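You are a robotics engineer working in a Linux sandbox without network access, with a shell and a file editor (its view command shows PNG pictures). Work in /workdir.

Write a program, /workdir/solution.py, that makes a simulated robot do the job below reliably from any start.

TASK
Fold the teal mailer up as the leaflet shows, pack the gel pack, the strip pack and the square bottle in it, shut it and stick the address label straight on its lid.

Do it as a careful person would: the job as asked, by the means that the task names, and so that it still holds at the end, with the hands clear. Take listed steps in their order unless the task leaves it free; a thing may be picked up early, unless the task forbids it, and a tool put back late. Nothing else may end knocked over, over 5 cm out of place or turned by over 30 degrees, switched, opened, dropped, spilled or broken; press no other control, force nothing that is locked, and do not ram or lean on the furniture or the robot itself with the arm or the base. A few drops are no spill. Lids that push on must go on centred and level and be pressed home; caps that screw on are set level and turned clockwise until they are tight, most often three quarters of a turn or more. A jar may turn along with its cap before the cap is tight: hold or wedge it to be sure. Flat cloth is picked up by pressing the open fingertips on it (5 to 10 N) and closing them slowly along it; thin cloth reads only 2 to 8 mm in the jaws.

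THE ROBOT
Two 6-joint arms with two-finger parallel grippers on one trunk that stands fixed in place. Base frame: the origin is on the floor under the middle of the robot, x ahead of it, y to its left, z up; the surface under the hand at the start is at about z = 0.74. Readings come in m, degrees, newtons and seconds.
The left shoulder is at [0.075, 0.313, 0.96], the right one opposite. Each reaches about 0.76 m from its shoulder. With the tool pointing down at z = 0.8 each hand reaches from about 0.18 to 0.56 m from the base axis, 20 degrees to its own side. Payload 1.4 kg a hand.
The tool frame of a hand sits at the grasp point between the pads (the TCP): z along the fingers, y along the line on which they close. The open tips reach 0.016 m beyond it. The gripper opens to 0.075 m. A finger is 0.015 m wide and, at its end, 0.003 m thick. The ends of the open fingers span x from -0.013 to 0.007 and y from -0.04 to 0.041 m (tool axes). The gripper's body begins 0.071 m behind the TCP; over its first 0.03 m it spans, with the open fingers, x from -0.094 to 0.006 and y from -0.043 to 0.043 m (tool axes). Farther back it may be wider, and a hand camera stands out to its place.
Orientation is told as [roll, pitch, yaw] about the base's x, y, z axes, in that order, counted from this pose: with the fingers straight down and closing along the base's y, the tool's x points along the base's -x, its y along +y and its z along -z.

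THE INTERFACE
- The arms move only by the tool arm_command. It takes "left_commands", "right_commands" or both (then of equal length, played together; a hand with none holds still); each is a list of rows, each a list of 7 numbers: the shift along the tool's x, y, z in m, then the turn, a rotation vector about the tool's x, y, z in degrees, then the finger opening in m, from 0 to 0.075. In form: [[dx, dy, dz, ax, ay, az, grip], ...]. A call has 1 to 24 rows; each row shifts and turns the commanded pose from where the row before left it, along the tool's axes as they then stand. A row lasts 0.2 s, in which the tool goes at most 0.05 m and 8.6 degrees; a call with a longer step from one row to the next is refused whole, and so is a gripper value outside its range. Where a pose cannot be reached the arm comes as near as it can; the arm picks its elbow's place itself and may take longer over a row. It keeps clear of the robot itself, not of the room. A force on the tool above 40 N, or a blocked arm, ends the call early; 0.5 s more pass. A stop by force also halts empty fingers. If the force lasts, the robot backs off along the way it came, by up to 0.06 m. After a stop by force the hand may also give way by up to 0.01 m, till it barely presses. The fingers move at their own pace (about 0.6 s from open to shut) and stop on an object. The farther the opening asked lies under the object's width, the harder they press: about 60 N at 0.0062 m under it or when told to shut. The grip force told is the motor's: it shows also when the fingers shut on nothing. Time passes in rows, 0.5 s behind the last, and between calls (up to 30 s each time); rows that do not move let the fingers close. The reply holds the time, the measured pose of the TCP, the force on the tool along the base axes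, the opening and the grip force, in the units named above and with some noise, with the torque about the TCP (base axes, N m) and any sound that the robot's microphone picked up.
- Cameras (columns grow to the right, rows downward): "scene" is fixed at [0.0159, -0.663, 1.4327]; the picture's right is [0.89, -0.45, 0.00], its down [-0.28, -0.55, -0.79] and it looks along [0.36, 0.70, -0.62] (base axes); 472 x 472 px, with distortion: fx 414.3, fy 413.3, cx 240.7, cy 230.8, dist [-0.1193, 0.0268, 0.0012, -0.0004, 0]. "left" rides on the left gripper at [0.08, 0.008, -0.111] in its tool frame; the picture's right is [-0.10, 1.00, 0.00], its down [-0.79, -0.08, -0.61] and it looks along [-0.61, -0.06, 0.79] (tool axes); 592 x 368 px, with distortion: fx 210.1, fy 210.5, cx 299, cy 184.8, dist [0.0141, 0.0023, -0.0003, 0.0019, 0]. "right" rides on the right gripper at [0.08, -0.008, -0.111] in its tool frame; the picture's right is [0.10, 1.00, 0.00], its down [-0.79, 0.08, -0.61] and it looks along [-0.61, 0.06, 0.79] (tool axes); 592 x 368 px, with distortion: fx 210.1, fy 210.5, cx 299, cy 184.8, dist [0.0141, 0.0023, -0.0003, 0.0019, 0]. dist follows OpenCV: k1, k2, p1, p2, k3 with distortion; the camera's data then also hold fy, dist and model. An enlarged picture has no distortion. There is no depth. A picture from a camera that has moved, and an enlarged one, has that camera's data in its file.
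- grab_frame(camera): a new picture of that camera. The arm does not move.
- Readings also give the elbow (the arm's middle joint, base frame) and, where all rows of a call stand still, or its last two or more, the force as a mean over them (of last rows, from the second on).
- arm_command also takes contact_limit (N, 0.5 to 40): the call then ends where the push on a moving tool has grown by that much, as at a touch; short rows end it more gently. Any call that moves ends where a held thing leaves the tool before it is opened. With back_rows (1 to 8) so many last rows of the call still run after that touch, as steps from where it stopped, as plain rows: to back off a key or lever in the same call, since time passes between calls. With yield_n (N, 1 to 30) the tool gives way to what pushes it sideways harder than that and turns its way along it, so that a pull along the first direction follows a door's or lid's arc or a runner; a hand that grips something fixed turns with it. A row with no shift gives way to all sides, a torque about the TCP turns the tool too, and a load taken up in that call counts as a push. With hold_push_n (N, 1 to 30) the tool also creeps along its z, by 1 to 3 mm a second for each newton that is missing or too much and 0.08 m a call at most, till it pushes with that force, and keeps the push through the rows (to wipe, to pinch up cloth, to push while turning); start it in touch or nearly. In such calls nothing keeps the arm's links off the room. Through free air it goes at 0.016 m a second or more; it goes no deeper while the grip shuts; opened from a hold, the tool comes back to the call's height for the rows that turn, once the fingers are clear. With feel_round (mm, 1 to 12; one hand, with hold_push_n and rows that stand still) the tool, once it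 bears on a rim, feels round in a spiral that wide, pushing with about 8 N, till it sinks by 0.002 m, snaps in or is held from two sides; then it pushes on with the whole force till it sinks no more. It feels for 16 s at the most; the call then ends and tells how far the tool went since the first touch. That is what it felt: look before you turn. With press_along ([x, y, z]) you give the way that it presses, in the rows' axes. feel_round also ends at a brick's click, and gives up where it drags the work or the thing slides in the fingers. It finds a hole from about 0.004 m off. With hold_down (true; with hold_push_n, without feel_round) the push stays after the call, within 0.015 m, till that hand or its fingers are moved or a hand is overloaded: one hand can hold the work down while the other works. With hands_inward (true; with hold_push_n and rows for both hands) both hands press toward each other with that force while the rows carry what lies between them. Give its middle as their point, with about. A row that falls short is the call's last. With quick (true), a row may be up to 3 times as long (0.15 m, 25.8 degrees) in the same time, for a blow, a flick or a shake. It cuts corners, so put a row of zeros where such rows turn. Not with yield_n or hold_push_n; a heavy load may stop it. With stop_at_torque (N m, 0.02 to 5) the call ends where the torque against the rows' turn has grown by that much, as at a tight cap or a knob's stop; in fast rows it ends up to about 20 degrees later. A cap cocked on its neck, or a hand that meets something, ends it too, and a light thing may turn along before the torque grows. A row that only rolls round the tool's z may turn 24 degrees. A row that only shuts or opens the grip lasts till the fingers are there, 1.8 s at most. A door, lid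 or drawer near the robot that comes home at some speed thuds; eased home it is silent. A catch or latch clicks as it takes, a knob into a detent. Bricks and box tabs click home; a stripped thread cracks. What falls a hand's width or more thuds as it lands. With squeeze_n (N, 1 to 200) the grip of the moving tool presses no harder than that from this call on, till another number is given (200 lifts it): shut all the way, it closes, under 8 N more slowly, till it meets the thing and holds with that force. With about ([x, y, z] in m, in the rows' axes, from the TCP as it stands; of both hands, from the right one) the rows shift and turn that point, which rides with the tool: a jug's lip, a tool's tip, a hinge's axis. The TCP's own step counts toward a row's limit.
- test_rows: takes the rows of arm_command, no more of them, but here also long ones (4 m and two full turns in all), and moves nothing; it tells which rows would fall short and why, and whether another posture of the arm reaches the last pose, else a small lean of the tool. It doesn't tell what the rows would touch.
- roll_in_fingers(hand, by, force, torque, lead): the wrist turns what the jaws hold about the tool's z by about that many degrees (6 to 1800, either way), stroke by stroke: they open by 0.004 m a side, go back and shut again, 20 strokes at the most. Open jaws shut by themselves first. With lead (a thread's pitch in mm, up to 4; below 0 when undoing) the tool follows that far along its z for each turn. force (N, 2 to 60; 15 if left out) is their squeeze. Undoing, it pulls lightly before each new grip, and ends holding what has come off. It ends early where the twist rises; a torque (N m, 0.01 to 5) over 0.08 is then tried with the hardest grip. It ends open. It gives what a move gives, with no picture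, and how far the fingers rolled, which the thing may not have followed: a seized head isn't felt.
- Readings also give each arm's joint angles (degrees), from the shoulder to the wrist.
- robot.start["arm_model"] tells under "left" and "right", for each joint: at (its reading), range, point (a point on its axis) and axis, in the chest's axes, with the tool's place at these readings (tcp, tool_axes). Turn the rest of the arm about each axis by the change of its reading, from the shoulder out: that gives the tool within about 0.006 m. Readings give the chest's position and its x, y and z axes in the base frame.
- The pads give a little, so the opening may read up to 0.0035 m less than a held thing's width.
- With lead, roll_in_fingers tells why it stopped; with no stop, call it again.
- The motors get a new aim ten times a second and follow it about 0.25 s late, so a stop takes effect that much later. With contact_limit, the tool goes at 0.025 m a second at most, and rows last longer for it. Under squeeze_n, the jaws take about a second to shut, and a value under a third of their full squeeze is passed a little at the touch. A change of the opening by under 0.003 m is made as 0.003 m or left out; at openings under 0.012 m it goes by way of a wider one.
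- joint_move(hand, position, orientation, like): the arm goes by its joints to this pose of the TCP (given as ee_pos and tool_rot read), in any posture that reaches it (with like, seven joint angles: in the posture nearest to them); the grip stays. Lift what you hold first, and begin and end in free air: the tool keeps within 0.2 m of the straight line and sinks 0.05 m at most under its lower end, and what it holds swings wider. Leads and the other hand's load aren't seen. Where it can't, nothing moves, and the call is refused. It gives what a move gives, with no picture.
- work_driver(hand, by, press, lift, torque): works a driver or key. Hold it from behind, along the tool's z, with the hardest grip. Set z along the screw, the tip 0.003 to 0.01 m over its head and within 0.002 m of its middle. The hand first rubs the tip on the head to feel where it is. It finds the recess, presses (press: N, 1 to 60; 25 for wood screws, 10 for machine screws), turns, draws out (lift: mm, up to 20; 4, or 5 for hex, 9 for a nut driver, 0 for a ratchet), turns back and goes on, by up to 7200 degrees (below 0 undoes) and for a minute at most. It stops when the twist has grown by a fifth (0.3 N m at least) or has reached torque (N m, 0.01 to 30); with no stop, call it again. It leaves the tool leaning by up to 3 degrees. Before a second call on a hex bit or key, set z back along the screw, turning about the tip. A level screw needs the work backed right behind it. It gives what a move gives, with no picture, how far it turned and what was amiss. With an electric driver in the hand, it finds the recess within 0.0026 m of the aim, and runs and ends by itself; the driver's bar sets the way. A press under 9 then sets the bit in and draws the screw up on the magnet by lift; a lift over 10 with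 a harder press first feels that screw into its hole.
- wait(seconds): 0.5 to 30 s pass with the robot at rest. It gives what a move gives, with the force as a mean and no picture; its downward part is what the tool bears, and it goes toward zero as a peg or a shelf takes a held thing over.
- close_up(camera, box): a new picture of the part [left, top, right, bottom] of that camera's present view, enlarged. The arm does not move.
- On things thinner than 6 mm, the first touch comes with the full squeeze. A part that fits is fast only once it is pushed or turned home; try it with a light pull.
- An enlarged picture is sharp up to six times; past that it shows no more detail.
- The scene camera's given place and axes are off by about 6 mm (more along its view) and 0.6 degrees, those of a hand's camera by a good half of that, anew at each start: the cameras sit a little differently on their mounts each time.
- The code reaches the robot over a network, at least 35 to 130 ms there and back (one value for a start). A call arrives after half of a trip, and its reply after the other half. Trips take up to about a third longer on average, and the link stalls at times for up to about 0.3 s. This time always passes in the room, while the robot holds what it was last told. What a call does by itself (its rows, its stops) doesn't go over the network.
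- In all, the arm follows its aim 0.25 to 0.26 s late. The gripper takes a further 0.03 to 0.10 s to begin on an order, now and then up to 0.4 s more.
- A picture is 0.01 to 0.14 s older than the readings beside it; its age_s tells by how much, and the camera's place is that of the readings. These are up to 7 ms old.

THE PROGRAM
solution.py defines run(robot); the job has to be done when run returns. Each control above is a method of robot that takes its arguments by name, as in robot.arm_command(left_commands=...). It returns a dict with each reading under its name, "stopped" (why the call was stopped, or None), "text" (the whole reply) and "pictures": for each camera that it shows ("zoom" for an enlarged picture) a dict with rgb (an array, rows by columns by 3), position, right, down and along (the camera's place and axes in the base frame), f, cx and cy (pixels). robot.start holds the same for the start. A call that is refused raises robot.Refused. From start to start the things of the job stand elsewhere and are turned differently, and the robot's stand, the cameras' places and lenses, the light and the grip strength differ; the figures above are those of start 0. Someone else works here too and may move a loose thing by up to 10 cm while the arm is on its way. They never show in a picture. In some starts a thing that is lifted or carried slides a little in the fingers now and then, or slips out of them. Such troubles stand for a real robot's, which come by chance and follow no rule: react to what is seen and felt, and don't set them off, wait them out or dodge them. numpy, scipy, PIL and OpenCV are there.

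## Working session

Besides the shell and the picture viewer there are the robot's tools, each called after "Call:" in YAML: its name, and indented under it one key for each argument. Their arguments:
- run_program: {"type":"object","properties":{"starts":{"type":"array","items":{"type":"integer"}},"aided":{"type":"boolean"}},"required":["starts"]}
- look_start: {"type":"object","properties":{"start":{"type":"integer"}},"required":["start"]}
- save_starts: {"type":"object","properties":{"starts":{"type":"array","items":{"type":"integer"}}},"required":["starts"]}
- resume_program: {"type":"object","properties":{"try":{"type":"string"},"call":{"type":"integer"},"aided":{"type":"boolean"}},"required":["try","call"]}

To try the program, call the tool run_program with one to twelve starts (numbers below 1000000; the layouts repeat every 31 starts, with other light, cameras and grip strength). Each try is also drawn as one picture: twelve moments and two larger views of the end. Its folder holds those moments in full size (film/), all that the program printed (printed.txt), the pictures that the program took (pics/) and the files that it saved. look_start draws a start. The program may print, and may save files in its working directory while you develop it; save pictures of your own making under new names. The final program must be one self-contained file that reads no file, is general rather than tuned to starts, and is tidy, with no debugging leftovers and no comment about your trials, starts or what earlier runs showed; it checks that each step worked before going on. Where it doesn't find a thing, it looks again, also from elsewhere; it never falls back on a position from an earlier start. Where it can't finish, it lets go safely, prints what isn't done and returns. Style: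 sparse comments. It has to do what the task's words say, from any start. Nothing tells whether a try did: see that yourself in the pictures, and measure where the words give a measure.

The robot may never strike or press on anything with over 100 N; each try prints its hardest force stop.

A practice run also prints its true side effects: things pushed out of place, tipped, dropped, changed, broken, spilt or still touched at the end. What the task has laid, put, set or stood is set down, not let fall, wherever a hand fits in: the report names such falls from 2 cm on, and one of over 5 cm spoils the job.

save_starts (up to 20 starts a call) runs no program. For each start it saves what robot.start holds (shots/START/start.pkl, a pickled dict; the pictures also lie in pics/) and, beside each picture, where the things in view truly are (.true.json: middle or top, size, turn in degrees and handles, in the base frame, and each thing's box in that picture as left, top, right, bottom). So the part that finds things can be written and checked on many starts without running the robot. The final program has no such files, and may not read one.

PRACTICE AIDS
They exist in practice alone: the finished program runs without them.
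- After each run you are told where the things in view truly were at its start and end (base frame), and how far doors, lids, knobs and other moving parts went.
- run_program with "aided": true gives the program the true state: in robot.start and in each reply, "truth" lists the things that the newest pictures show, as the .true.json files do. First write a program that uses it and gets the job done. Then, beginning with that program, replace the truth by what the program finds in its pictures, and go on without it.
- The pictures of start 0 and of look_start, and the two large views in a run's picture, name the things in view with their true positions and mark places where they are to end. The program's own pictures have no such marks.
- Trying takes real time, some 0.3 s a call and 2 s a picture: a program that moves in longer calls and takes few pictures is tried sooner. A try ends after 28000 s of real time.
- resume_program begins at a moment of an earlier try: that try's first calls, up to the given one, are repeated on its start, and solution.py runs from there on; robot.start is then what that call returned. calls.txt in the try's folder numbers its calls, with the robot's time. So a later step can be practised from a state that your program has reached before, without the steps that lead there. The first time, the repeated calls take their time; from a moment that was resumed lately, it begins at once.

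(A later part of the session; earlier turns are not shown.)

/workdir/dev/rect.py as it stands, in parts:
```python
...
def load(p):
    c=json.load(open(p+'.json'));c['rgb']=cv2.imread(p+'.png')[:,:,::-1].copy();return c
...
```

```bash
cd /workdir; cat src/e_job.py dev/devtools.py dev/dry.py dev/build.py dev/show.sh dev/logs.sh dev/ed.py | cut -c1-220
```

```text
# ---------------------------------------------------------------- planning moves

def hand(p, yaw, lean=0.0, toward=None):
    """Fingertips at p, the sloping side of the fingers toward yaw, the tips leaning toward a bearing."""
    toward = yaw if toward is None else toward
    return pose(p, turn(vec(sin(toward), -cos(toward), 0) * lean) @ turn(Z * yaw) @ DOWN)


def sided(s, T):
    """A hand's pose in the mailer's frame, mirrored where s is -1."""
    return np.diag([s, 1, 1, 1]) @ T @ np.diag([1, s, 1, 1])


def backed(T, d):
    return T @ pose((0, 0, -d))


def joint_line(arm, A, B):
    a, b = inverse(arm.side, A)[0], inverse(arm.side, B)[0]
    n = int(max(np.linalg.norm(A[:3, 3] - B[:3, 3]) / 28, abs(a - b).max() / 12)) + 1
    swept = [forward(arm.side, a + t * (b - a)) for t in np.arange(1, n) / n]
    straight = [pose(p, T) for p, T in zip(np.linspace(A[:3, 3], B[:3, 3], n + 1)[1:], swept)]
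    return (straight if all(arm.room(T) > 1 for T in straight) else swept) + [B]


class Mover:
    # The room wanted: to joint limits, the table, the trunk, things from casing and fingers, and the other arm.
    ROOM = vec(6, 12, 20, 12, 5, 20)
    edge = 0.0

    def __init__(self, robot):
        self.robot = robot
        self.body = Body(robot)
        self.left, self.right = self.body.left, self.body.right
        self.sight = Sight(robot, self.body)
        self.things, self.cards = {}, {}

    def other(self, arm):
        return self.left if arm is self.right else self.right

    def go(self, arm, *path, **options):
        return self.body.move({arm: list(path)}, **options)

    def rest_pose(self, arm):
        return hand((300, 290 * arm.side, 940), -45 * arm.side, 25)

    def way(self, v, s=1):
        return self.sight.place[:3, :3] @ (vec(*v) * (s, 1, 1))

    def card(self, changes):
        """Points on each panel after these changes to the folds and the place."""
        folds = {**self.sight.folds, **changes}
        place = folds.pop('place', self.sight.place)
        key = tuple(folds.values())
        if key not in self.cards:
            if len(self.cards) > 300:
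                self.cards.clear()
            self.cards[key] = {name: apply(T, POINTS[name]) for name, T in frames(folds).items()}
        return {name: apply(place, points) for name, points in self.cards[key].items()}

    def obstacles(self, changes):
        return {name: p[p[:, 2] > TABLE + 8] for name, p in {**self.card(changes), **self.things}.items()}

    def crowding(self, changes):
        """How far the mailer would fall short of room to the things, the trunk and the table's edge."""
        card = np.vstack(list(self.card(changes).values()))[::3]
        gaps = [cKDTree(points).query(card, distance_upper_bound=60)[0].min() for points in self.things.values()]
        gaps += [card[:, 0].min() - 150, apply(changes['place'], block((-70, 70), (-54, 54), (0,)))[:, 0].min() - self.edge + 15]
        return np.maximum(0, 1 - np.array(gaps) / 25)

    def postures(self, arm, aim=None):
        """Where the arm is and, if it pushes, where it is commanded to be."""
        aim = aim or Aim(arm.goal, arm.grip, arm.push)
        poses = [aim.T] + ([bent(arm.side, aim.T, aim.push)] if np.linalg.norm(aim.push) > 3 else [])
        return [Posture(arm.side, T, aim.grip) for T in poses]

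    def room(self, scenes):
        """The room of each hand in each scene (arm -> aim); an arm that is left out stays where it is."""
        present, found = {arm: self.postures(arm) for arm in (self.left, self.right)}, []
        for scene in scenes:
            placed = {**present, **{arm: self.postures(arm, aim) for arm, aim in scene.items()}}
            apart = min(a.gap(b) for a in placed[self.left] for b in placed[self.right])
            parts = self.obstacles({k: v for aim in scene.values() for k, v in aim.folds.items()})
            for arm, aim in scene.items():
                me = placed[arm][0]
                firm, soft = (np.vstack([NOTHING] + [p for name, p in parts.items() if (name in aim.touch) == touched])
                              for touched in (False, True))
                casing, finger = hand_gaps(aim.T, aim.grip, firm)
                found.append((min(arm.room(p.T) for p in placed[arm]), me.table_gap(),
                              min(p.trunk_gap() for p in placed[arm]),
                              min(casing, hand_gaps(aim.T, aim.grip, soft)[0], me.link_gap(firm), me.link_gap(soft)),
                              finger, apart))
        return np.array(found)

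    def wants(self, scenes):
        """How far the scenes fall short of the room wanted."""
        flips = 0
        for arm in (self.left, self.right):
            joints = [inverse(arm.side, scene[arm].T)[0][5] for scene in scenes if arm in scene]
            flips += (abs(np.diff(joints)) > 170).sum()
        moved = [self.crowding(aim.folds) for scene in scenes for aim in scene.values() if 'place' in aim.folds]
        return np.r_[np.ravel(moved), np.maximum(0, 1 - self.room(scenes) / self.ROOM).ravel(), 10.0 * flips]

    def plan(self, make, usual, spread, choices=((),)):
        """Values near the usual ones, after one of the choices, for which the scenes from make have room."""
        def cost(choice, values):
            return np.square(self.wants(make(*choice, *values))).sum()

        found = []
        for choice in sorted(choices, key=lambda choice: cost(choice, usual)):
            values = search(lambda values: self.wants(make(*choice, *values)), usual, spread)
            found.append((cost(choice, values), (*choice, *values)))
            if found[-1][0] < 0.3:
                break
        best = min(found)[1]
        least = self.room(make(*best)).min(0)
        log('plan', make.__name__, np.round(best), least.round(), min(found)[0], why(self, make(*best)))
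        if (least < (0, -2, -5, -4, -4, -8)).any():
            raise Failure('the hands have no room')
        return best

    def plan_scenes(self, make, *ranges):
        return make(*self.plan(make, *ranges))

    def route(self, arm, T, grip):
        """A clear way from where the hand is to T."""
        A, best = arm.goal, (np.inf, None)
        for rise, out in [(0, 0)] + [(r, o) for o in (0, 70, 150) for r in (30, 70, 120, 180, 240)]:
            tops = [pose((*E[:2, 3], max(E[2, 3], min(A[2, 3], T[2, 3]) + rise)), E) for E in (A, T)]
            tops = [shifted(E, (-out / 3, out * arm.side, 0)) for E in tops] if rise else []
            stops = [A, *tops, T]
            aims = [Aim(E, grip) for P, Q in zip(stops, stops[1:]) for E in joint_line(arm, P, Q)]
            cost = (rise + out) / 500 + 3 * np.square(self.wants([{arm: aim} for aim in aims])[:-7]).sum()
            if cost < best[0]:
                best = cost, aims
            if best[0] < 0.3 + rise / 500:
                break
        if best[0] > 2:
            log('route', arm.name, best[0], self.room([{arm: aim} for aim in best[1]]).min(0).round())
        return best[1]

    def travel(self, arm, aim, *then, **options):
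        if arm.strayed:
            self.body.jump(arm, arm.at)
        return self.go(arm, *self.route(arm, aim.T, aim.grip), *then, **options)

    def park(self, arm):
        self.travel(arm, Aim(self.rest_pose(arm), arm.grip), speed=200)

    def survey(self):
        arms = self.left, self.right
        self.body.move({arm: [Aim(self.rest_pose(arm), 0)] for arm in arms}, speed=200)
        shots = [self.sight.shoot(camera) for camera in ('scene', 'left', 'right')]
        log('blank', self.sight.find_blank(shots))
        for shot in shots:
            log('fit', self.sight.fit([shot], (24, 18, 12, 8, 5, 3, 3)))
        for arm in arms:
            self.calibrate(arm)

    def calibrate(self, arm):
        centre, s, tips = apply(self.sight.place, (0, 40, 0)), arm.side, False
        ahead = bearing(centre - (60, 300 * s, 0))
        for back, height, yaw, lean, toward in ((60, 110, 0, 25, 0), (30, 70, -60, 25, -40), (10, 60, 0, 15, 0),
                                                (50, 70, 70, 25, 50)):
            p = centre + (-back * cos(ahead), -back * sin(ahead), height)
            T = hand(p, ahead + s * yaw, lean, ahead + s * toward)
            while arm.room(T) < 5:
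                T = shifted(T, (-10 * cos(ahead), -10 * sin(ahead), 0))
            self.go(arm, Aim(T, 0 if tips else 75), rest=1)
            tips = tips or self.sight.see_fingertips(arm)
            log('calib', tips, self.sight.fit([self.sight.shoot(arm.name)], (14, 10, 6, 4, 3)))
        self.go(arm, Aim(self.rest_pose(arm), 0))


import pickle, time, traceback
np.set_printoptions(precision=1, suppress=True, linewidth=200)
_LOG = open('log.txt', 'w')
class Spy:
    def __init__(self, robot):
        self.r = robot; self.start = robot.start; self.Refused = robot.Refused; self.n = 0; self.base = 0; self.truth = {}; self.last = robot.start
        self.take(robot.start)
    def take(self, r):
        self.fresh = {t['name']: t for t in r.get('truth', [])}
        self.truth.update(self.fresh)
    def __getattr__(self, name):
        def call(**k):
            self.n += 1
            r = getattr(self.r, name)(**k)
            self.take(r)
            if 'clock' in r: self.last = r
            odd = [l for l in r['text'].split('\n') if not l.startswith(('left_', 'right_', 'chest', 'clock', 'right joints', 'left joints')) and 'times; it has' not in l and 'stops so far' not in l and l.strip()]
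            if (odd or r['stopped']) and name not in ('grab_frame',): log('   !', name, (r['stopped'] or '')[:70], [o[:150] for o in odd if not o.startswith('stopped')])
            return r
        return call
SPY = None
def log(*a):
    a = [round(float(v), 2) if isinstance(v, (float, np.floating)) else v for v in a]
    print(f'[{SPY.n}]' if SPY else '', *a, file=_LOG, flush=True)
SHORT = {'teal mailer ' + k: v for k, v in {'front wall': 'front', 'back wall': 'back', 'lid': 'lid', 'tuck flap': 'flap'}.items()}
for _s, _n in ((1, 'right'), (-1, 'left')):
    for _k, _v in {'front ear': 'front ear', 'back ear': 'back ear', 'lid wing': 'wing', 'outer wall': 'outer', 'wall top': 'top', 'inner wall': 'inner'}.items():
        SHORT[f'teal mailer {_n} {_k}'] = (_v, _s)
def nm(n): return n if isinstance(n, str) else {'front ear': 'fe', 'back ear': 'be', 'wing': 'w', 'outer': 'o', 'top': 't', 'inner': 'i'}[n[0]] + 'LR'[n[1] > 0]
def true_folds(fresh=True): return {SHORT[k]: t['now'] for k, t in (SPY.fresh if fresh else SPY.truth).items() if k in SHORT}
def truth_line():
    m = SPY.truth.get('teal mailer')
    if not m: return ''
    return f"{m['centre']} {m['yaw']} t{m['tilt']} " + ' '.join(f'{nm(k)}={v:.0f}' for k, v in true_folds().items() if abs(v) > .5)
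def state(job, arm):
    B = inv(job.sight.place)
    return f"{arm.name[0]} at {apply(B, arm.at[:3, 3])} goal {apply(B, arm.goal[:3, 3])} F {B[:3, :3] @ arm.force} w {arm.width:.1f}"
def snap(job, tag, cams=('scene',), focus=None, arm=None):
    got = {}
    for cam in cams:
        if cam == 'scene':
            c, r = focus or ((0, 40, 40), 170)
            shot = job.sight.zoom('scene', apply(job.sight.place, vec(*c) + r * np.vstack([np.eye(3), -np.eye(3)]) * (1, 1, .6)), 0)
        else: shot = job.sight.shoot(cam)
        got.update(SPY.fresh)
        im = np.ascontiguousarray(shot.rgb[..., ::-1]).astype('u1')
        if cam != 'scene': im = np.ascontiguousarray(im[::-1, ::-1])
        cv2.imwrite(f's{SPY.n:03d}_{tag}.jpg', im)
    SPY.fresh = got
    log(tag, truth_line(), '|', state(job, arm) if arm else '')
def save(job, tag):
    d = {k: v for k, v in vars(job).items() if k not in ('robot', 'body', 'left', 'right', 'sight', 'cards')}
    d = {k: ('Pinch', v.name, v.flip, v.along, v.radius, v.slant) if isinstance(v, Pinch) else v for k, v in d.items()}
    pickle.dump(dict(n=SPY.n + SPY.base, job=d, left=vars(job.left), right=vars(job.right), x=job.sight.x, P=job.sight.P, mount=job.sight.mount,
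                     pictures={c: {**p, 'rgb': np.asarray(p['rgb']).shape} for c, p in SPY.start['pictures'].items()}), open(f'state_{tag}.pkl', 'wb'))
    log('SAVED', tag)
def restore(blob):
    import base64
    d = pickle.loads(base64.b64decode(blob))
    SPY.base = d['n']
    r = SPY.wait(seconds=0.5)
    SPY.start = {**r, 'pictures': {c: {**p, 'rgb': np.zeros(p['rgb'], 'u1')} for c, p in d['pictures'].items()}}
    job = Job(SPY)
    vars(job).update({k: Pinch(*v[1:]) if isinstance(v, tuple) and v[:1] == ('Pinch',) else v for k, v in d['job'].items()}); vars(job.left).update(d['left']); vars(job.right).update(d['right'])
    job.sight.mount = d['mount']; job.sight.keep(d['x'], d['P']); job.body.note(r)
    return job
def run(robot):
    global SPY
    SPY = Spy(robot); t0 = time.time()
    try:
        experiment(restore(BLOB) if BLOB else Job(SPY))
    except Exception:
        log(traceback.format_exc()); print('EXC')
    log('real', time.time() - t0, 'cpu', time.process_time())
import os
START = int(os.getcwd().split('start')[-1]) if 'start' in os.getcwd() else 0
def ang(*names): f = true_folds(); return ','.join(f'{f[n]:.0f}' if n in f else '?' for n in names)
def tf(name): return true_folds(False).get(name, 0)
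def sync(job, place=True, cam='scene'):
    """take the folds (and the place if it has moved) from the truth"""
    for k, v in true_folds(False).items(): job.sight.expect(k, v, 3)
    m = SPY.truth['teal mailer']; T = flat(m['centre'][0] * 1000, m['centre'][1] * 1000, m['yaw'])
    d = inv(job.sight.place) @ T
    if np.linalg.norm(d[:2, 3]) > 4 or abs(bearing(d[:, 0])) > 1.6: job.sight.expect_place(T, 3); log('moved', d[:2, 3], bearing(d[:, 0]))
def wrench(job, arm):
    q = inverse(arm.side, arm.read)[0]; given = inverse(arm.side, arm.sent)[0] - q
    tau = (given - FRICTION * arm.slack) * STIFFNESS
    W = np.array([rotvec(forward(arm.side, q + d) @ inv(forward(arm.side, q))) for d in np.eye(6) / 100]) * 100
    s = np.linalg.lstsq(np.c_[levers(arm.side, q), W * 100] / (STIFFNESS * FRICTION)[:, None], tau / (STIFFNESS * FRICTION), rcond=0.02)[0]
    B = job.sight.place[:3, :3].T
    return f"F{B @ s[:3]} M{(B @ s[3:] * 10).round()}cNm ft{(B @ SPY.last[arm.name + '_ft_torque'] * 100).round()} dR{B @ rotvec(arm.goal @ inv(arm.at))} dp{B @ (arm.goal - arm.at)[:3, 3]} w{arm.width:.1f}"
def look(job, cam, spread=6):
    S = job.sight; shot = S.shoot(cam); old = S.place
    for k, v in true_folds(False).items(): S.expect(k, v, 2)
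    S.expect_place(S.place, spread); r = S.fit([shot], (14, 10, 6, 4, 3)); d = inv(old) @ S.place
    log('look', cam, r, d[:3, 3], bearing(d[:, 0]))
def true_things(job, edge):
    job.edge = edge
    for n, size in (('gel pack', (90, 48, 17)), ('strip pack', (85, 36, 17)), ('square bottle', (85, 30, 30))):
        t = SPY.truth.get(n)
        if t: job.things[n] = solid(pose(np.array(t['centre']) * 1000, turn(Z * t['yaw'])), size)
    t = SPY.truth['address label']; T = pose(np.array(t['centre']) * 1000, turn(Z * t['yaw']))
    job.things['feeder'] = solid(T @ pose((0, 25, -37)), (120, 143, 75), 15)
def err(job):
    m = SPY.truth['teal mailer']; d = inv(flat(m['centre'][0] * 1000, m['centre'][1] * 1000, m['yaw'])) @ job.sight.place
    f = job.sight.folds
    return f"err {d[:3, 3]} {bearing(d[:, 0]):.1f} " + ' '.join(f'{nm(k)}={v:.0f}({f[k] - v:+.0f})' for k, v in true_folds(False).items() if abs(v) > 3 or abs(f[k] - v) > 3)
def why(job, scenes):
    out = []; R = job.room(scenes); k = 0
    for i, scene in enumerate(scenes):
        parts = job.obstacles({k: v for aim in scene.values() for k, v in aim.folds.items()})
        for arm, aim in scene.items():
            for c in np.nonzero(R[k] < job.ROOM * 0.6)[0]:
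                what = ['reach', 'table', 'trunk', 'casing', 'finger', 'arms'][c]
                me = Posture(arm.side, aim.T, aim.grip)
                if c == 3: what += ':' + min((g, nm(n) if n in PANELS else str(n), w) for n, p in parts.items() for g, w in ((hand_gaps(aim.T, aim.grip, p)[0], ''), (me.link_gap(p), '*')))[1]
                if c == 4: what += ':' + min((hand_gaps(aim.T, aim.grip, p)[1], nm(n) if n in PANELS else str(n)) for n, p in parts.items() if n not in aim.touch)[1]
                if c == 0: what += str(inverse(arm.side, aim.T)[0].round())
                out.append(f'{i}{arm.name[0]}.{what}={R[k, c]:.0f}')
            k += 1
    return ' '.join(out[:8])
#END
"""dry.py exp/eN.py state.pkl : runs an experiment with a perfect fake robot"""
import sys,time
exec(open('/workdir/dev/lib.py').read())
job=offline(sys.argv[2]) if sys.argv[2].endswith('pkl') else blank(*eval(sys.argv[2]))
class Fake:
    start=job.robot.start; Refused=RuntimeError; t=0; truth={}; n=0
    def arm_command(self,**k): Fake.t+=.6+.2*len(k.get('left_commands') or k.get('right_commands')); return dict(stopped=None,text='')
    def wait(self,seconds): Fake.t+=seconds
    def joint_move(self,**k): return dict(stopped=None,text='')
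    def grab_frame(self,camera): return self.start
    def close_up(self,camera,box): return dict(pictures=dict(zoom=self.start['pictures'][camera]))
SPY=job.robot=job.body.robot=job.sight.robot=Fake()
def _note(self,r):
    self.clicks+=1
    for a in (self.left,self.right): a.read=a.wanted; a.width=max(4,a.grip)
    return r
Body.note=_note
Sight.fit=lambda self,*a,**k:1
Shot.overlap=lambda self,place,folds:-abs(folds['front']-52)
_move=Body.move
def _mv(self,paths,**k):
    if '-v' in sys.argv:
        n=max(map(len,paths.values()))
        sc=[{a:(lambda m:m if isinstance(m,Aim) else Aim(m))(p[min(i,len(p)-1)]) for a,p in paths.items()} for i in range(n)]
        for s in sc:
            for a,m in s.items():
                if m.grip is None: s[a]=Aim(m.T,a.grip,m.push,m.folds)
        print('   move',sys._getframe(1).f_back.f_lineno,[a.name for a in paths],job.room(sc).min(0).round())
    return _move(self,paths,**k)
Body.move=_mv
exec('def why'+open('/workdir/dev/devtools.py').read().split('def why')[1].split('#END')[0])
exec('def nm'+open('/workdir/dev/devtools.py').read().split('def nm')[1].split('\n')[0])
snap=lambda *a,**k:None
err=truth_line=state=wrench=ang=lambda *a,**k:''
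def true_things(job,edge): job.edge=edge
def save(job,tag):
    d={k:('Pinch',v.name,v.flip,v.along,v.radius,v.slant) if isinstance(v,Pinch) else v for k,v in vars(job).items() if k not in ('robot','body','left','right','sight','cards')}
    pickle.dump(dict(n=0,job=d,left=vars(job.left),right=vars(job.right),x=job.sight.x,P=job.sight.P,mount=job.sight.mount),open(f'/tmp/dry_{tag}.pkl','wb'))
_log=log
def log(*a):
    if a[0] not in ('follow','look'): _log(*a)
exec(open(sys.argv[1]).read())
t0=time.time()
try: experiment(job)
finally: print('robot time',round(Fake.t),'cpu',round(time.time()-t0,1))
import sys,glob,base64,pickle
src=''.join(open(f).read() for f in sorted(glob.glob('src/*.py')))
blob=None
if len(sys.argv)>2:
    raw=open(sys.argv[2],'rb').read();blob=base64.b64encode(raw);print('resume at call',pickle.loads(raw)['n'])
open('solution.py','w').write(src+open('dev/devtools.py').read()+f'\nBLOB={blob!r}\n'+open(sys.argv[1]).read())
compile(open('solution.py').read(),'s','exec')
#!/bin/bash
# usage: show.sh [start] [cols] [scale] [glob]
cd /workdir; d=$(ls -d runs/*_start${1:-*} | sort | tail -1); echo $d; date +%T; sed -E 's/ (fe|be|o|t|i)[LR]=(79|8[0-9]|9[0-9]|10[01])//g; s/ +/ /g' $d/log.txt | cut -c1-${W:-260}
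ls $d/${4:-s*}.jpg >/dev/null 2>&1 && python3 dev/mont.py pics/m.png ${2:-5} ${3:-0.65} $d/${4:-s*}.jpg
#!/bin/bash
# usage: logs.sh [grep -v pattern]; logs of the newest run
cd /workdir; n=$(ls runs | sort | tail -1 | cut -d_ -f1); date +%T
for d in runs/${n}_*; do echo "== $d"; grep -Ev "${1:-\] (calib|fit|blank) }" $d/log.txt | cut -c1-${W:-220}; done
def sub(p,a,b,cnt=1):
    s=open(p).read(); assert a in s,(p,a); open(p,'w').write(s.replace(a,b) if cnt==0 else s.replace(a,b,cnt))
def between(p,a,b,new):
    s=open(p).read(); i=s.index(a); j=s.index(b,i) if b else len(s); open(p,'w').write(s[:i]+new+s[j:])
A,B,M,R,D,E,F=('/workdir/src/'+n+'.py' for n in 'a_geom b_arm c_model c_room d_sight e_job f_fold'.split())
G='/workdir/src/g_lid.py'
```

```bash
cd /workdir; cat src/f_fold.py
```

```text
# ---------------------------------------------------------------- folding

def family(name):
    """A panel and all that hangs on it."""
    return [name] + [n for child in CREASES if PANELS[child][0] == name for n in family(child)]


def side_parts(s):
    return family(('outer', s)) + [('front ear', s), ('back ear', s)]


class Pinch:
    """Where the fingertips hold a panel: this far along its crease and from it, slanting toward the crease's end."""

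    def __init__(self, name, flip, along, radius, slant):
        _, at, out, _ = PANELS[name]
        side = abs(np.cross(out, Z))
        z = -out * cos(slant) - side * sin(slant)
        self.name, self.flip, self.along, self.radius, self.slant = name, flip, along, radius, slant
        double = name[0] == 'outer'
        self.local = pose(at + side * along + out * radius + double * 3.3 * Z, np.c_[np.cross(flip * Z, z), flip * Z, z])
        self.touch = side_parts(name[1]) if double else family(name)

    def aim(self, place, folds, grip=0, press=0, back=0):
        T = backed(place @ frames(folds)[self.name] @ self.local, back)
        return Aim(T, grip, -Z * press, {**folds, 'place': place}, () if grip else self.touch)

    def seen(self, sight, T):
        """The pinch that a hand at T really has."""
        parent, at, out, _ = PANELS[self.name]
        side = abs(np.cross(out, Z))
        T = inv(sight.place @ frames(sight.folds)[parent]) @ T
        p = T[:3, 3] - at
        return Pinch(self.name, self.flip, p @ side, np.hypot(p @ out, p[2]), -np.degrees(np.arcsin(T[:3, 2] @ side)))


def tipped(place, angle):
    """The mailer tipped up about its front crease."""
    return place @ about(vec(0, -54, 0), X * angle)


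class Folder(Mover):
    def arm_at(self, s):
        return self.right if s > 0 else self.left

    def look(self, *arms, moved=0):
        if moved:
            self.sight.expect_place(self.sight.place, moved)
        shots = [self.sight.zoom('scene', np.vstack(list(self.card({}).values())), 8 + moved / 2)]
        shots += [self.sight.shoot(arm.name) for arm in arms]
        share = self.sight.fit(shots, [r for r in (30, 24, 18) if r < 2 * moved] + [14, 10, 6, 4, 3])
        log('look', share, err(self))
        return share

    def let_go(self, arm, width=36, back=45):
        self.go(arm, Aim(arm.goal, arm.grip), Aim(arm.goal, width), rest=2)
        self.go(arm, backed(arm.goal, back))

    def follow(self, arm, aim_at, stops, effort, most):
        """Goes through the stops against a crease, each time with as much more effort as the last step lacked.

        The aims' pushes are those for each newton of effort along the way.
        """
        for stop in stops:
            aim = aim_at(stop)
            ahead = unit((aim.T - aim_at(stop - 1).T)[:3, 3])
            aim.push *= effort
            self.go(arm, aim, speed=90)
            lag = (arm.goal - arm.at)[:3, 3] @ ahead
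            effort = float(np.clip(effort + 0.9 * arm.stiffness(ahead) * lag, 0.5, most))
            if stop == stops[-1]: log('follow', stop, lag, effort, state(self, arm))
        return effort

    def steer(self, arm, aim_at, stops, effort, most):
        """Goes through the stops against a crease, with as much push as it takes to get to each.

        The aims' pushes give the way in which the effort is expected.
        """
        aside = np.zeros(3)
        for stop in stops:
            for attempt in range(7):
                aim = aim_at(stop)
                ahead = unit(aim.push)
                aim.push = ahead * effort + aside
                self.go(arm, aim, speed=70)
                lag = (aim_at(stop).T - arm.at)[:3, 3]
                more, behind = 0.8 * arm.push_for(lag), lag @ ahead
                effort = float(np.clip(effort + more @ ahead + 0.3 * attempt * (behind > 3), 0, most))
                aside += more - ahead * (more @ ahead)
                aside *= min(1, most / 2 / (np.linalg.norm(aside) + 1e-9))
                if behind < 3.5 and np.linalg.norm(lag - behind * ahead) < 4:
                    break
            log('steer', stop, attempt, self.sight.place[:3, :3].T @ lag, effort, self.sight.place[:3, :3].T @ aside)
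            if behind > 7:
                raise Failure('a crease does not give')
            aside /= 2
        return effort

    def fold_front(self):
        """Takes the front wall where it overhangs the table, and folds it far enough for it to stay up."""
        arm, start = self.left, self.sight.place

        def taking(pinch):
            top = shifted(pinch.aim(start, {'front': 45}).T, self.way((0, -5, -5)))
            across = self.way((0, 1, 1)) * sin(45)
            low = shifted(top, across * 35 - Z * 48)
            return [Aim(backed(low, 55), 75), Aim(low, 75), Aim(shifted(top, across * 18), 40), Aim(top, 0)]

        def cranking(flip, along, slant, x, y, yaw):
            pinch = Pinch('front', flip, along, 30, slant)
            deep = Pinch('front', flip, along - 6, 40, slant)
            over = deep.aim(flat(x, y, yaw), {'front': 156}, press=16)
            over.T = shifted(over.T, Z * 12)
            return [{arm: aim} for aim in (taking(pinch)[-1], deep.aim(flat(x, y, yaw), {'front': 80}), over)]

        flip, along, slant, *there = self.plan(cranking, (-30, -8, self.edge + 80, -40, -45), (25, 15, 80, 100, 35),
                                               ((1,), (-1,)))
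        pinch, there = Pinch('front', flip, along, 30, slant), flat(*there)
        aims = taking(pinch)
        self.travel(arm, *aims[:2])
        self.go(arm, *aims[2:], speed=60, rest=3)
        start = start @ pose(Y * 15)
        self.go(arm, *[pinch.aim(start, {'front': a}, press=6) for a in (45, 60, 75)], speed=80, rest=1)
        self.sight.expect_place(start, 15)
        self.sight.expect('front', 70, 8)
        self.look(self.right, moved=15)
        pinch = pinch.seen(self.sight, arm.at)
        log('pinch', pinch.along, pinch.radius, pinch.slant)
        self.go(arm, *[pinch.aim(blend(self.sight.place, there, t), {'front': 70}, press=2) for t in np.linspace(0, 1, 6)])
        self.go(arm, *[pinch.aim(there, {'front': a}, press=8 + max(0, a - 110) / 5) for a in np.linspace(80, 156, 9)], rest=1)
        self.sight.expect_place(there, 5)
        snap(self, 'over', arm=arm)
        self.robot.wait(seconds=30)
        self.go(arm, *[pinch.aim(there, {'front': a}, press=(a - 80) / 6) for a in range(145, 84, -10)])
        self.let_go(arm)
        self.sight.expect('front', 85, 8)
        self.park(arm)
        self.look(self.left, self.right, moved=6)

    def fold_back(self):
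        """One hand lifts the mailer by its front wall; the other takes the lid and folds the back wall with it."""
        left, right, start, front = self.left, self.right, self.sight.place, self.sight.folds['front']

        def stages(flip, along, slant, lid_slant, *there):
            wall, lid, place = Pinch('front', flip, along, 30, slant), Pinch('lid', -1, -72, 28, lid_slant), flat(*there)
            raised = tipped(shifted(place, Z * 35), 22)
            return wall, lid, [
                {right: wall.aim(start, {'front': front}, 40)},
                {right: wall.aim(raised, {'front': 52}), left: lid.aim(raised, {'front': 52}, 60)},
                {right: Aim(self.rest_pose(right), 0), left: lid.aim(place, {'back': 132, 'lid': -6}, press=10)}]

        def lifting(*values):
            return stages(*values)[2]

        def holding(side, x, y, yaw, lean, toward):
            held = Aim(place @ hand((x, y, 3), side + yaw, lean, toward), 0, -Z * 15)
            return [{right: held, left: lid.aim(place, {'back': back})} for back in (45, 95)]

        values = self.plan(lifting, (45, 10, -62, *start[:2, 3], bearing(start[:, 0])), (30, 25, 12, 50, 60, 25),
                           ((1,), (-1,)))
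        (wall, lid, scenes), place = stages(*values), flat(*values[-3:])
        held = holding(*self.plan(holding, (40, 10, 0, 28, 90), (30, 15, 30, 8, 40), ((0,), (180,))))[0][right]
        raised = shifted(place, Z * 35)
        self.travel(right, wall.aim(start, {'front': front}, 40, back=50), scenes[0][right])
        self.go(right, wall.aim(start, {'front': front}), rest=3)
        self.go(right, wall.aim(shifted(start, Z * 15), {'front': 55}), wall.aim(raised, {'front': 45}),
                wall.aim(raised, {'front': 30}), rest=4, speed=100)
        self.sight.expect_place(place, 5)
        shots = [self.sight.zoom('scene', np.vstack(list(self.card(scenes[1][left].folds).values())), 30),
                 self.sight.shoot('left')]
        tilt = max(range(0, 46, 2), key=lambda t: sum(shot.overlap(tipped(raised, t), {'front': 30 + t}) for shot in shots))
        taking = lid.aim(tipped(raised, tilt), {}, 60)
        self.things['shown'] = np.vstack(list(self.card(taking.folds).values()))
        self.travel(left, Aim(backed(taking.T, 85), 60))
        del self.things['shown']
        self.go(left, taking, Aim(taking.T, 0), rest=3, speed=100)
        self.body.move({right: [wall.aim(tipped(place, 16), {'front': front})],
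                        left: [lid.aim(tipped(place, 16), {})]}, speed=80, rest=1)
        self.let_go(right)
        self.travel(right, Aim(backed(held.T, 60), 0))
        snap(self, 'down', ('scene',), arm=left)
        self.body.move({right: [Aim(shifted(held.T, Z * 20), 0), Aim(held.T, 0, -Z * 4), held],
                        left: [lid.aim(tipped(place, 16), {})] + [lid.aim(place, {'back': 40})] * 2}, speed=80)
        snap(self, 'held', ('scene',), arm=left)

        def folding(back, steep=False):
            aim = lid.aim(place, {'back': back, 'lid': min(0, (115 - back) / 3)})
            slope = max(160, back + 20) if steep else back
            aim.push = self.way((0, -sin(slope), cos(slope))) / cos(slope - back)
            return aim

        effort = self.follow(left, folding, (58, 76, 92), 2, 9)
        self.follow(left, lambda back: folding(back, True), (92,), effort, 9)
        self.sight.expect('back', 90, 5)
        self.go(right, Aim(right.goal, 0), backed(right.goal, 70))
        self.park(right)
        self.follow(left, lambda back: folding(back, True), (108, 122, 134, 134), effort, 11)
        snap(self, 'over', ('scene',), arm=left)
        self.robot.wait(seconds=15)
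        self.go(left, *[lid.aim(place, {'back': back}, press=8) for back in range(120, 89, -10)], rest=1)
        self.sight.expect('back', 88, 6)
        self.sight.expect('lid', 0, 5)
        self.look(right, moved=12)
        self.grip = lid.seen(self.sight, left.at)
        log('pinch', self.grip.along, self.grip.radius, self.grip.slant)

    def holding(self, place, press=12, lift=0, back=90):
        """The hand that holds the lid or a finished side wall presses the mailer on the table."""
        folds = {'back': back, 'lid': 0} if self.grip.name == 'lid' else {self.grip.name: 90}
        aim = self.grip.aim(shifted(place, Z * lift), folds)
        aim.push = -press * place[:3, :3] @ (0, cos(back), sin(back))
        return aim

    def ear_aim(self, place, s, t, angle, lean, yaw, toward, last_yaw, last_toward):
        wall, share = 'back' if t > 0 else 'front', np.clip(angle / 160, 0, 1)
        spoke, ahead = (vec(cos(a), -t * sin(a), 0) for a in (angle, angle + 90))
        leaning = about(vec(0, t * 54, HALF), X * t * (self.sight.folds[wall] - 90))
        p = vec(95, t * 54, 22) + (36 + max(0, -angle) / 4) * spoke - 7 * ahead
        p[1] = apply(leaning, p)[1]
        T = place @ sided(s, hand(p, yaw + share * (last_yaw - yaw), lean, toward + share * (last_toward - toward)))
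        name = wall + ' ear', s
        return Aim(T, 0, place[:3, :3] @ (ahead * (s, 1, 1)), {name: max(-28, angle)}, (name, wall) if angle > -40 else ())

    def ear_scenes(self, place, s, t, *stance):
        aims = [self.ear_aim(place, s, t, angle, *stance) for angle in (-52, 30, 100, 155)]
        return [{self.arm_at(s): aim} for aim in [Aim(backed(aims[0].T, 45), 0, folds=aims[0].folds)] + aims]

    def fold_ear(self, s, t):
        arm, place = self.arm_at(s), self.sight.place

        def sweeping(*stance):
            return self.ear_scenes(place, s, t, *stance)

        stance = self.plan(sweeping, self.EAR_STANCES[t], (14, 40, 40, 40, 40))
        scenes = sweeping(*stance)
        self.travel(arm, scenes[0][arm], Aim(scenes[1][arm].T, 0))
        effort = 1
        self.follow(arm, lambda angle: self.ear_aim(place, s, t, angle, *stance), (-10, 25, 60, 95, 125, 150, 150), effort, 5)
        snap(self, 'ear', (arm.name,), arm=arm)
        self.robot.wait(seconds=5)
        back = [self.ear_aim(place, s, t, angle, *stance).T for angle in (125, 95, 65)]
        self.go(arm, *back, backed(back[-1], 50))
        self.sight.expect(('back ear' if t > 0 else 'front ear', s), 85, 10)
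        snap(self, 'ear', (arm.name,), arm=arm)

    def right_front(self, s):
        """Pushes the front wall upright, so that its ear lies low enough for the side wall to close over it."""
        arm, place = self.arm_at(s), self.sight.place

        def pushing(x, yaw, lean, toward):
            return [{arm: Aim(place @ sided(s, hand((x, y, z), yaw, lean, toward)), 0, self.way((0, push, 0)), touch=touch)}
                    for y, z, push, touch in ((-80, 85, 0, ()), (-80, 38, 0, ()), (-57, 38, 2, ('front', ('front ear', s))))]

        above, before, pushed = (scene[arm] for scene in self.plan_scenes(pushing, (70, 0, 15, 130), (20, 40, 15, 50)))
        self.travel(arm, above, before)
        self.go(arm, pushed, speed=60, rest=3)
        snap(self, 'pushed', (arm.name,), arm=arm)
        self.go(arm, before, above)
        snap(self, 'left', (arm.name,), arm=arm)

    EAR_STANCES = {-1: (28, 0, 160, 0, 150), 1: (38, 0, 180, 0, 145)}

    # The inner fingertip's x and z, the hand's roll and opening, and the folds of the outer wall and the rest.
    ROLL = np.array([(234, 12, 38, 0, 0, 0), (205, 10, 42, 0, 8, 4), (196, 30, 42, 0, 16, 12), (164, 50, 36, 0, 35, 25),
                     (130, 68, 30, 40, 58, 25), (100, 74, 24, 62, 88, 20), (76, 73, 22, 62, 90, 60),
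                     (52, 68, 20, 62, 90, 85), (54, 48, 12, 55, 90, 110), (62, 30, 4, 44, 90, 135),
                     (70, 19, 0, 35, 90, 150), (87, 30, 0, 16, 90, 178)], float)

    def side_aim(self, place, s, stage, y, pitch):
        x, z, roll, grip, outer, rest = (np.interp(stage, 10 * np.arange(len(self.ROLL)), c) for c in self.ROLL.T)
        R = turn(Y * roll) @ turn(X * pitch * min(1, stage / 40)) @ turn(Z * 90) @ DOWN
        T = place @ sided(s, pose(vec(x, y, z) + turn(Y * roll) @ X * grip / 2, R))
        push = vec(-s, 0, 0) if stage < 65 else vec(-s / 2, 0, -1) if stage < 75 else -Z
        return Aim(T, grip, place[:3, :3] @ push, {('outer', s): outer, ('top', s): rest / 2, ('inner', s): rest / 2},
                   side_parts(s))

    def side_scenes(self, place, s, *stance):
        return [{self.arm_at(s): self.side_aim(place, s, stage, *stance)} for stage in (0, 40, 70, 110)]

    def roll_side(self, s):
        arm, holder, place = self.arm_at(s), self.arm_at(-s), self.sight.place

        def rolling(*stance):
            return self.side_scenes(place, s, *stance)

        def aim_at(stage):
            return self.side_aim(place, s, stage, *stance)

        stance = self.plan(rolling, (0, 30), (12, 15))
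        self.travel(arm, Aim(shifted(aim_at(0).T, Z * 30), 0), aim_at(0).T)
        self.go(holder, self.holding(place, 0, 55 if self.grip.name == 'lid' else 35), rest=1)
        snap(self, 'lifted', ('scene', arm.name), arm=arm)
        self.go(arm, aim_at(10).T, speed=80)
        self.go(holder, self.holding(place, 0), self.holding(place))
        snap(self, 'under', (arm.name,), arm=arm)
        for first in (20, 30, 30):
            effort = self.follow(arm, aim_at, range(first, 81, 10), 1.5, 8)
            self.follow(arm, aim_at, (90, 100), effort, 3.5)
            snap(self, 'rolled', (arm.name,), arm=arm)
            if self.latch_side(arm, s, aim_at(100).T, aim_at(110).T, stance[1]):
                return
            self.travel(arm, Aim(shifted(aim_at(20).T, Z * 20), 0))
        raise Failure('a side wall does not click home')

    def latch_side(self, arm, s, low, high, pitch):
        """Squeezes the double wall, rising so that its tabs ride over the floor, and presses them into their slots."""
        clicks = self.body.clicks
        for _ in range(3):
            self.go(arm, Aim(low, 35))
            self.go(arm, Aim(high, 14), speed=14)
            self.go(arm, Aim(high, 0), rest=3)
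            snap(self, 'shut', (arm.name,), arm=arm)
            if arm.width < 10.5:
                break
        for name in side_parts(s):
            self.sight.expect(name, 90, 2)
        top = self.sight.place @ sided(s, pose((94.5, 0, 61), turn(X * pitch) @ turn(Z * 90) @ DOWN))
        self.go(arm, Aim(high, 36), rest=2)
        self.go(arm, Aim(shifted(top, Z * 16), 36), Aim(shifted(top, Z * 16), 0), rest=2)
        self.go(arm, Aim(shifted(top, Z * 5), 0), Aim(top, 0, -Z * 1.5), Aim(top, 0, -Z * 3), Aim(top, 0, -Z * 5), speed=25, rest=2)
        log('clicks', self.body.clicks - clicks)
        self.go(arm, shifted(top, Z * 20))
        snap(self, 'pressed', (arm.name,), arm=arm)
        return self.body.clicks > clicks

    def side_work(self, place, s, pitch, leaning=90):
        holder = self.arm_at(-s)
        return [{**scene, holder: self.holding(place, back=back)} for back, scenes in (
            (90, self.side_scenes(place, s, 0, pitch)[::3]),
            (leaning, self.ear_scenes(place, s, 1, *self.EAR_STANCES[1])[1::3])) for scene in scenes]

    def take_side(self, s):
        """The hand takes its finished side wall, and the other hand lets go."""
        arm, place = self.arm_at(s), self.sight.place

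        def taking(along, slant):
            pinch = Pinch(('outer', s), 1, along, 32, slant)
            return [{arm: pinch.aim(place, {('outer', s): 90}, 36, back=back)} for back in (45, 0)]

        along, slant = self.plan(taking, (-5, -25), (15, 20))
        self.travel(arm, *[scene[arm] for scene in taking(along, slant)])
        self.grip = Pinch(('outer', s), 1, along, 32, slant)
        self.go(arm, self.holding(place, 0), self.holding(place, 0), rest=2)
        self.go(arm, self.holding(place))
        snap(self, 'taken', (arm.name,), arm=arm)
        self.let_go(self.other(arm), 40, 85)
        self.park(self.other(arm))

    def fold_side(self, s):
        arm, holder, start = self.arm_at(s), self.arm_at(-s), self.sight.place
        leaning = 76 if self.grip.name == 'lid' else 90

        def working(pitch, *there):
            return self.side_work(flat(*there), s, pitch, leaning)

        place = flat(*self.plan(working, (30, self.edge + 85, -20 * s, -90 + 15 * s), (15, 50, 140, 25))[1:])
        self.go(holder, *[self.holding(blend(start, place, t), 0, 6) for t in np.linspace(0, 1, 6)], rest=1)
        self.go(holder, self.holding(place, 2), self.holding(place), self.holding(place, back=leaning), rest=1)
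        self.sight.expect_place(place, 8)
        self.sight.expect('back', min(leaning, 87), 6)
        self.look(arm, moved=8)
        save(self, f'held{s}')
        for t in (-1, 1):
            self.fold_ear(s, t)
        self.go(holder, self.holding(self.sight.place), rest=1)
        self.sight.expect('back', 90, 4)
        save(self, f'ears{s}')
        self.right_front(s)
        self.roll_side(s)
```

```bash
cd /workdir; cat src/g_lid.py; cat dev/lib.py; cat exp/e42.py exp/e39.py | cut -c1-200
```

```text
# ---------------------------------------------------------------- the lid

class Comb:
    """A hand that comes over a crease: one fingertip folds the panel toward the other, which stays behind the lid."""

    def __init__(self, name, flip, along, slant):
        self.name, self.flip, self.along, self.slant = name, flip, along, slant

    def aim(self, frame, angle, radius, tilt, width, back=0, **folds):
        _, at, out, _ = PANELS[self.name]
        side = abs(np.cross(out, Z))
        inward, closing = Z * cos(angle) - out * sin(angle), Z * cos(tilt) + out * sin(tilt)
        z = (Z * sin(tilt) - out * cos(tilt)) * cos(self.slant) - side * sin(self.slant)
        tip = at + side * self.along + radius * (out * cos(angle) + Z * sin(angle)) - HALF * inward
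        tip = tip - closing * (width / 2 + 3 * (inward @ closing > 0))
        T = frame @ pose(tip, np.c_[np.cross(self.flip * closing, z), self.flip * closing, z])
        return Aim(backed(T, back), width, frame[:3, :3] @ inward, {**folds, self.name: max(0, angle)},
                   family('lid') if angle > -10 else ())


class Closer(Folder):
    # The fold, the fingertip's distance from the crease, the hand's tilt and its opening.
    WING = np.array([(-25, 35, 15, 14), (5, 33, 15, 14), (45, 31, 12, 30), (90, 30, 5, 50), (125, 30, 0, 44),
                     (155, 31, 0, 27), (176, 31, 0, 7)], float)
    FLAP = np.array([(-22, 45, 15, 24), (5, 44, 15, 24), (45, 42, 15, 44), (85, 38, 25, 58), (113, 35, 35, 50)], float)
    AJAR, CORNER = 18, 38

    def lid_frame(self, angle):
        return self.sight.place @ frames({'back': self.sight.folds['back'], 'lid': angle})['lid']

    def hold_lid(self, arm, frame, inset, widths):
        """Checks the pinch on the lid and presses the mailer down with it; from now on the hand tells where the lid is."""
        if not widths[0] < arm.width < widths[1]:
            raise Failure('the fingers have missed the lid')
        frame = frame @ pose(Z * (apply(inv(frame), arm.at[:3, 3])[2] - HALF - inset))
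        self.anchor = arm.name, inv(arm.at) @ frame
        self.go(arm, Aim(arm.at, 0, -Z * 12), rest=1)

    def held_lid(self):
        """Renews the mailer's place and the lid's fold from the hand that holds the lid."""
        name, offset = self.anchor
        T = getattr(self, name).at
        normal, (x, _, z) = (T @ offset)[:3, 2], inv(offset)[:3, 3]
        angle, yaw = np.degrees(np.arcsin(-normal[2])), bearing(normal) + 90
        on_lid = T[:3, 3] - normal * (z - HALF)
        across = 54 - (on_lid[2] - TABLE - 58 - HALF) * np.tan(np.radians(angle))
        self.sight.expect_place(flat(*(on_lid - turn(Z * yaw) @ (x, across, 0))[:2], yaw), 4)
        self.sight.expect('back', 90, 1)
        self.sight.expect('lid', angle, 3)
        return self.lid_frame(angle)

    def comb_aim(self, comb, table, stage, frame, **more):
        return comb.aim(frame, *(np.interp(stage, 10 * np.arange(len(table)), column) for column in table.T), **more)

    def take_lid(self, arm):
        s, place = arm.side, self.sight.place

        def taking(flip, along, slant):
            pinch = Pinch('lid', flip, -s * along, 86, -s * slant)
            return [{arm: pinch.aim(place, {'back': self.sight.folds['back'], 'lid': 0}, 40, back=back)} for back in (75, 0)]

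        before, there = (scene[arm] for scene in self.plan_scenes(taking, (55, 35), (20, 25), ((1,), (-1,))))
        self.travel(arm, before, there)
        self.go(arm, Aim(there.T, 0), rest=3)
        self.hold_lid(arm, self.lid_frame(0), 0, (1, 4.5))

    def fold_wing(self, s):
        """Folds a wing flat on the lid and keeps both pinched."""
        arm, upright = self.arm_at(s), self.held_lid()

        def combing(*stance):
            comb = Comb(('wing', s), *stance)
            aims = [self.comb_aim(comb, self.WING, stage, upright, back=back) for stage, back in ((0, 40), (0, 0), (30, 0), (60, 0))]
            if s < 0:
                aims.append(self.comb_aim(comb, self.WING, 60, self.lid_frame(self.AJAR), lid=self.AJAR, flap=116))
                aims[-1].touch = ['lid', comb.name]
            return [{arm: aim} for aim in aims]

        def aim_at(stage):
            return self.comb_aim(comb, self.WING, stage, self.held_lid())

        stance = self.plan(combing, (162, 35), (12, 20), ((1,), (-1,)))
        comb = Comb(('wing', s), *stance)
        self.travel(arm, combing(*stance)[0][arm], aim_at(0).T)
        effort = 3
        for stages in ((12, 16), (20, 25, 30), (40, 50)):
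            effort = self.steer(arm, aim_at, stages, effort, 7)
            snap(self, f'wing{stages[-1]}', (arm.name,), arm=arm)
        self.go(arm, Aim(arm.goal, 0), Aim(aim_at(60).T, 0), rest=3)
        snap(self, 'squeezed', (arm.name,), arm=arm)
        self.sight.expect(('wing', s), 172, 3)
        self.hold_lid(arm, self.held_lid(), 2, (3.5, 11))
        self.held_lid()
        log(err(self))

    def leave_wing(self, s):
        arm = self.arm_at(s)
        self.go(arm, Aim(arm.at, 0), Aim(arm.at, 24), rest=2)
        ahead = self.way((0, -1, 0))
        self.go(arm, Aim(shifted(backed(arm.goal, 15), ahead * 12), 50), Aim(shifted(backed(arm.goal, 50), ahead * 20), 70),
                Aim(shifted(backed(arm.goal, 95), ahead * 20), 70), speed=80)
        self.sight.expect(('wing', s), 101, 5)
        snap(self, 'wing', (arm.name,), arm=arm)

    def corner_aim(self, comb, lid):
        """The corner of lid and flap, held between the fingertips and pushed toward the table."""
        aim = comb.aim(self.lid_frame(lid), *self.FLAP[-1, :3], self.CORNER, lid=lid)
        aim.push = self.way((0, sin(max(0, lid - 30)), -cos(max(0, lid - 30))))
        return aim

    def fold_flap(self):
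        arm, holder = self.right, self.left
        grasp = inv(self.held_lid()) @ holder.at
        self.go(holder, *[Aim(self.lid_frame(a) @ grasp, 0, -Z * 12) for a in (self.AJAR / 2, self.AJAR)], speed=60, rest=1)
        ajar = self.held_lid()
        snap(self, 'ajar', ('right',), arm=self.left)

        def aim_at(stage):
            return self.comb_aim(comb, self.FLAP, stage, self.held_lid())

        def combing(*stance):
            comb = Comb('flap', *stance)
            aims = [self.comb_aim(comb, self.FLAP, k, ajar, back=back) for k, back in ((0, 20), (0, 0), (40, 0))]
            return [{arm: aim} for aim in aims] + [{arm: self.corner_aim(comb, 68), holder: Aim(self.rest_pose(holder), 0)}]

        stance = self.plan(combing, (20, 15), (25, 25), ((1,), (-1,)))
        comb = Comb('flap', *stance)
        self.travel(arm, combing(*stance)[0][arm], aim_at(0).T)
        effort = 6
        for stages in ((12, 16), (20, 25), (30, 35), (40,)):
            effort = self.steer(arm, aim_at, stages, effort, 11)
            snap(self, f'flap{stages[-1]}', (arm.name,), arm=arm)
            log(err(self))
        self.sight.expect('flap', 112, 4)
        corner = self.corner_aim(comb, self.sight.folds['lid'])
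        self.go(arm, Aim(corner.T, corner.grip, arm.push), speed=20, rest=2)
        self.go(arm, Aim(corner.T, corner.grip, corner.push * 6))
        snap(self, 'corner', (arm.name,), arm=arm)
        return comb

    def shut(self, comb):
        arm, place = self.right, self.sight.place
        effort = 6
        for lid in (28, 36, 44, 52, 58, 64, 69):
            effort = self.follow(arm, lambda lid: self.corner_aim(comb, lid), (lid,), effort, 9)
            snap(self, f'lid{lid}', ('left',), arm=arm)
        save(self, 'tucked')
        start = self.corner_aim(comb, 69)
        for lid, lean, width, push in ((69, 17, 58, 4), (72, 34, 75, 4), (81, 34, 75, 5), (90, 34, 75, 6), (90, 34, 75, 10)):
            R = turn(self.way(-X) * lean) @ start.T[:3, :3]
            tip = apply(self.lid_frame(lid), (comb.along, 183, -1))
            self.go(arm, Aim(pose(tip + R[:, 1] * comb.flip * width / 2, R), width, -Z * push), speed=50, rest=1)
            snap(self, f'down{lid}', ('left',), arm=arm)
        self.robot.wait(seconds=10)
        self.go(arm, shifted(arm.goal, Z * 60), rest=3)
        snap(self, 'free', ('scene', 'left'), arm=arm)


class Job(Closer):
    pass
import glob,pickle,sys
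exec(''.join(open(f).read() for f in sorted(glob.glob('/workdir/src/*.py'))))
np.set_printoptions(precision=1,suppress=True,linewidth=200)
def offline(path):
    d=pickle.load(open(path,'rb'));st=pickle.load(open('/workdir/shots/0/start.pkl','rb'))
    job=Job(type('R',(),dict(start=st)))
    vars(job).update({k: Pinch(*v[1:]) if isinstance(v, tuple) and v[:1] == ('Pinch',) else v for k, v in d['job'].items()}); vars(job.left).update(d['left']); vars(job.right).update(d['right'])
    job.sight.mount=d['mount'];job.sight.keep(d['x'],d['P']);return job
def log(*a): print(*[round(float(v),2) if isinstance(v,(float,np.floating)) else v for v in a])
def blank(x=450,y=0,yaw=-90,folds={}):
    job=Job(type('R',(),dict(start=pickle.load(open('/workdir/shots/0/start.pkl','rb')))))
    job.sight.expect_place(flat(x,y,yaw),1)
    for k,v in folds.items(): job.sight.expect(k,v,1)
    for a in (job.left,job.right): a.restart(job.rest_pose(a));a.read=a.wanted;a.grip=0
    return job
def experiment(job):
    job.take_lid(job.left)
    job.fold_wing(1)
    job.let_go(job.left, 40, 75)
    job.fold_wing(-1)
    job.leave_wing(1)
    save(job, 'wings')
    comb = job.fold_flap()
    job.leave_wing(-1)
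    job.shut(comb)
def experiment(job):
    job.left.strayed = True
    job.right.restart(job.right.read); job.right.strayed = True
    job.park(job.left)
    start, place = job.sight.place, flat(job.edge + 50, 0, -90)
    job.go(job.right, *[job.holding(blend(start, place, t), 0, 4) for t in np.linspace(0, 1, 4)], job.holding(place, 3), rest=1)
    job.sight.expect_place(place, 6)
    job.let_go(job.right, 36, 50)
    job.park(job.right)
    job.look(job.left, job.right, moved=8)
    save(job, 'tray')
    job.take_lid(job.left)
    job.fold_wing(1)
    job.let_go(job.left, 40, 75)
    held = job.fold_wing(-1)
    save(job, 'wings')
    job.leave_wing(1)
    comb, effort = job.fold_flap(held)
    job.leave_wing(-1)
    job.shut(comb, effort)
```

```bash
cd /workdir; ls runs | tail -8; ls runs/070*/ | head -40; cat runs/070*/log.txt | cut -c1-250; python3 - <<'E'
import json
t=json.load(open('shots/6/pics/000_scene.true.json'))
for x in (t if isinstance(t,list) else t.get('things',t)):
    if 'label' in str(x.get('name','')) or 'feeder' in str(x.get('name','')): print(x)
E
```

```text
063_start6
064_start6
065_start6
066_start6
067_start6
068_start6
069_start6
070_start6
calls.txt
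film
film.png
log.txt
pics
printed.txt
s007_pull.jpg
s009_pull.jpg
s011_pull.jpg
s013_pull.jpg
s015_pull.jpg
s017_pull.jpg
s019_pull.jpg
s021_pull.jpg
s023_pull.jpg
solution.py
state_label.pkl
[7] pull [[0.503, -0.37, 0.826], -95.0, 0, [0.814, 0.837]] [ -0.2 -25.5  14.7] 0.0 [ 0.2 -0.8 -0.3]
[9] pull [[0.503, -0.37, 0.828], -95.0, 0, [0.814, 0.843]] [ -0.4 -20.4  18.3] 0.0 [-0.2 -0.1  0.2]
[11] pull [[0.503, -0.37, 0.83], -95.0, 0, [0.814, 0.845]] [ -0.2 -16.1  21.4] 0.0 [ 0.  -0.2  1.9]
[13] pull [[0.503, -0.37, 0.83], -95.0, 0, [0.814, 0.846]] [ -0.4 -13.1  24.5] 0.0 [0.2 0.4 4.4]
[15] pull [[0.503, -0.37, 0.83], -95.0, 0, [0.814, 0.846]] [ -0.8 -11.7  26.4] 0.0 [0.2 0.4 7.6]
[17] pull [[0.508, -0.371, 0.835], -95.0, 3, [0.818, 0.853]] [-0.8 -5.5 33.4] 0.0 [0.2 1.4 8.9]
[19] pull [[0.511, -0.371, 0.838], -95.0, 6, [0.82, 0.857]] [ 1.7 -1.  42.2] 0.0 [ 0.5  1.3 12.1]
[20]    ! arm_command stopped in row 1 (right hand): the held thing left the tool; the comma []
[21] pull [[0.504, -0.371, 0.815], -95.0, 0, [0.814, 0.816]] [-0.5 33.9 92.3] 0.0 [0. 0. 0.]
[23] pull [[0.504, -0.371, 0.815], -95.0, 0, [0.814, 0.816]] [ -0.8   6.6 117.9] 0.0 [ 0.4 -2.3  1. ]
[23] SAVED label
[23] real 30.57 cpu 1.15
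{'name': 'address label', 'centre': [0.503, -0.371, 0.815], 'size': [0.092, 0.092, 0.0], 'yaw': -95.0, 'tilt': 0, 'foot_top_z': [0.814, 0.816], 'box': [245, 140, 283, 165]}
```

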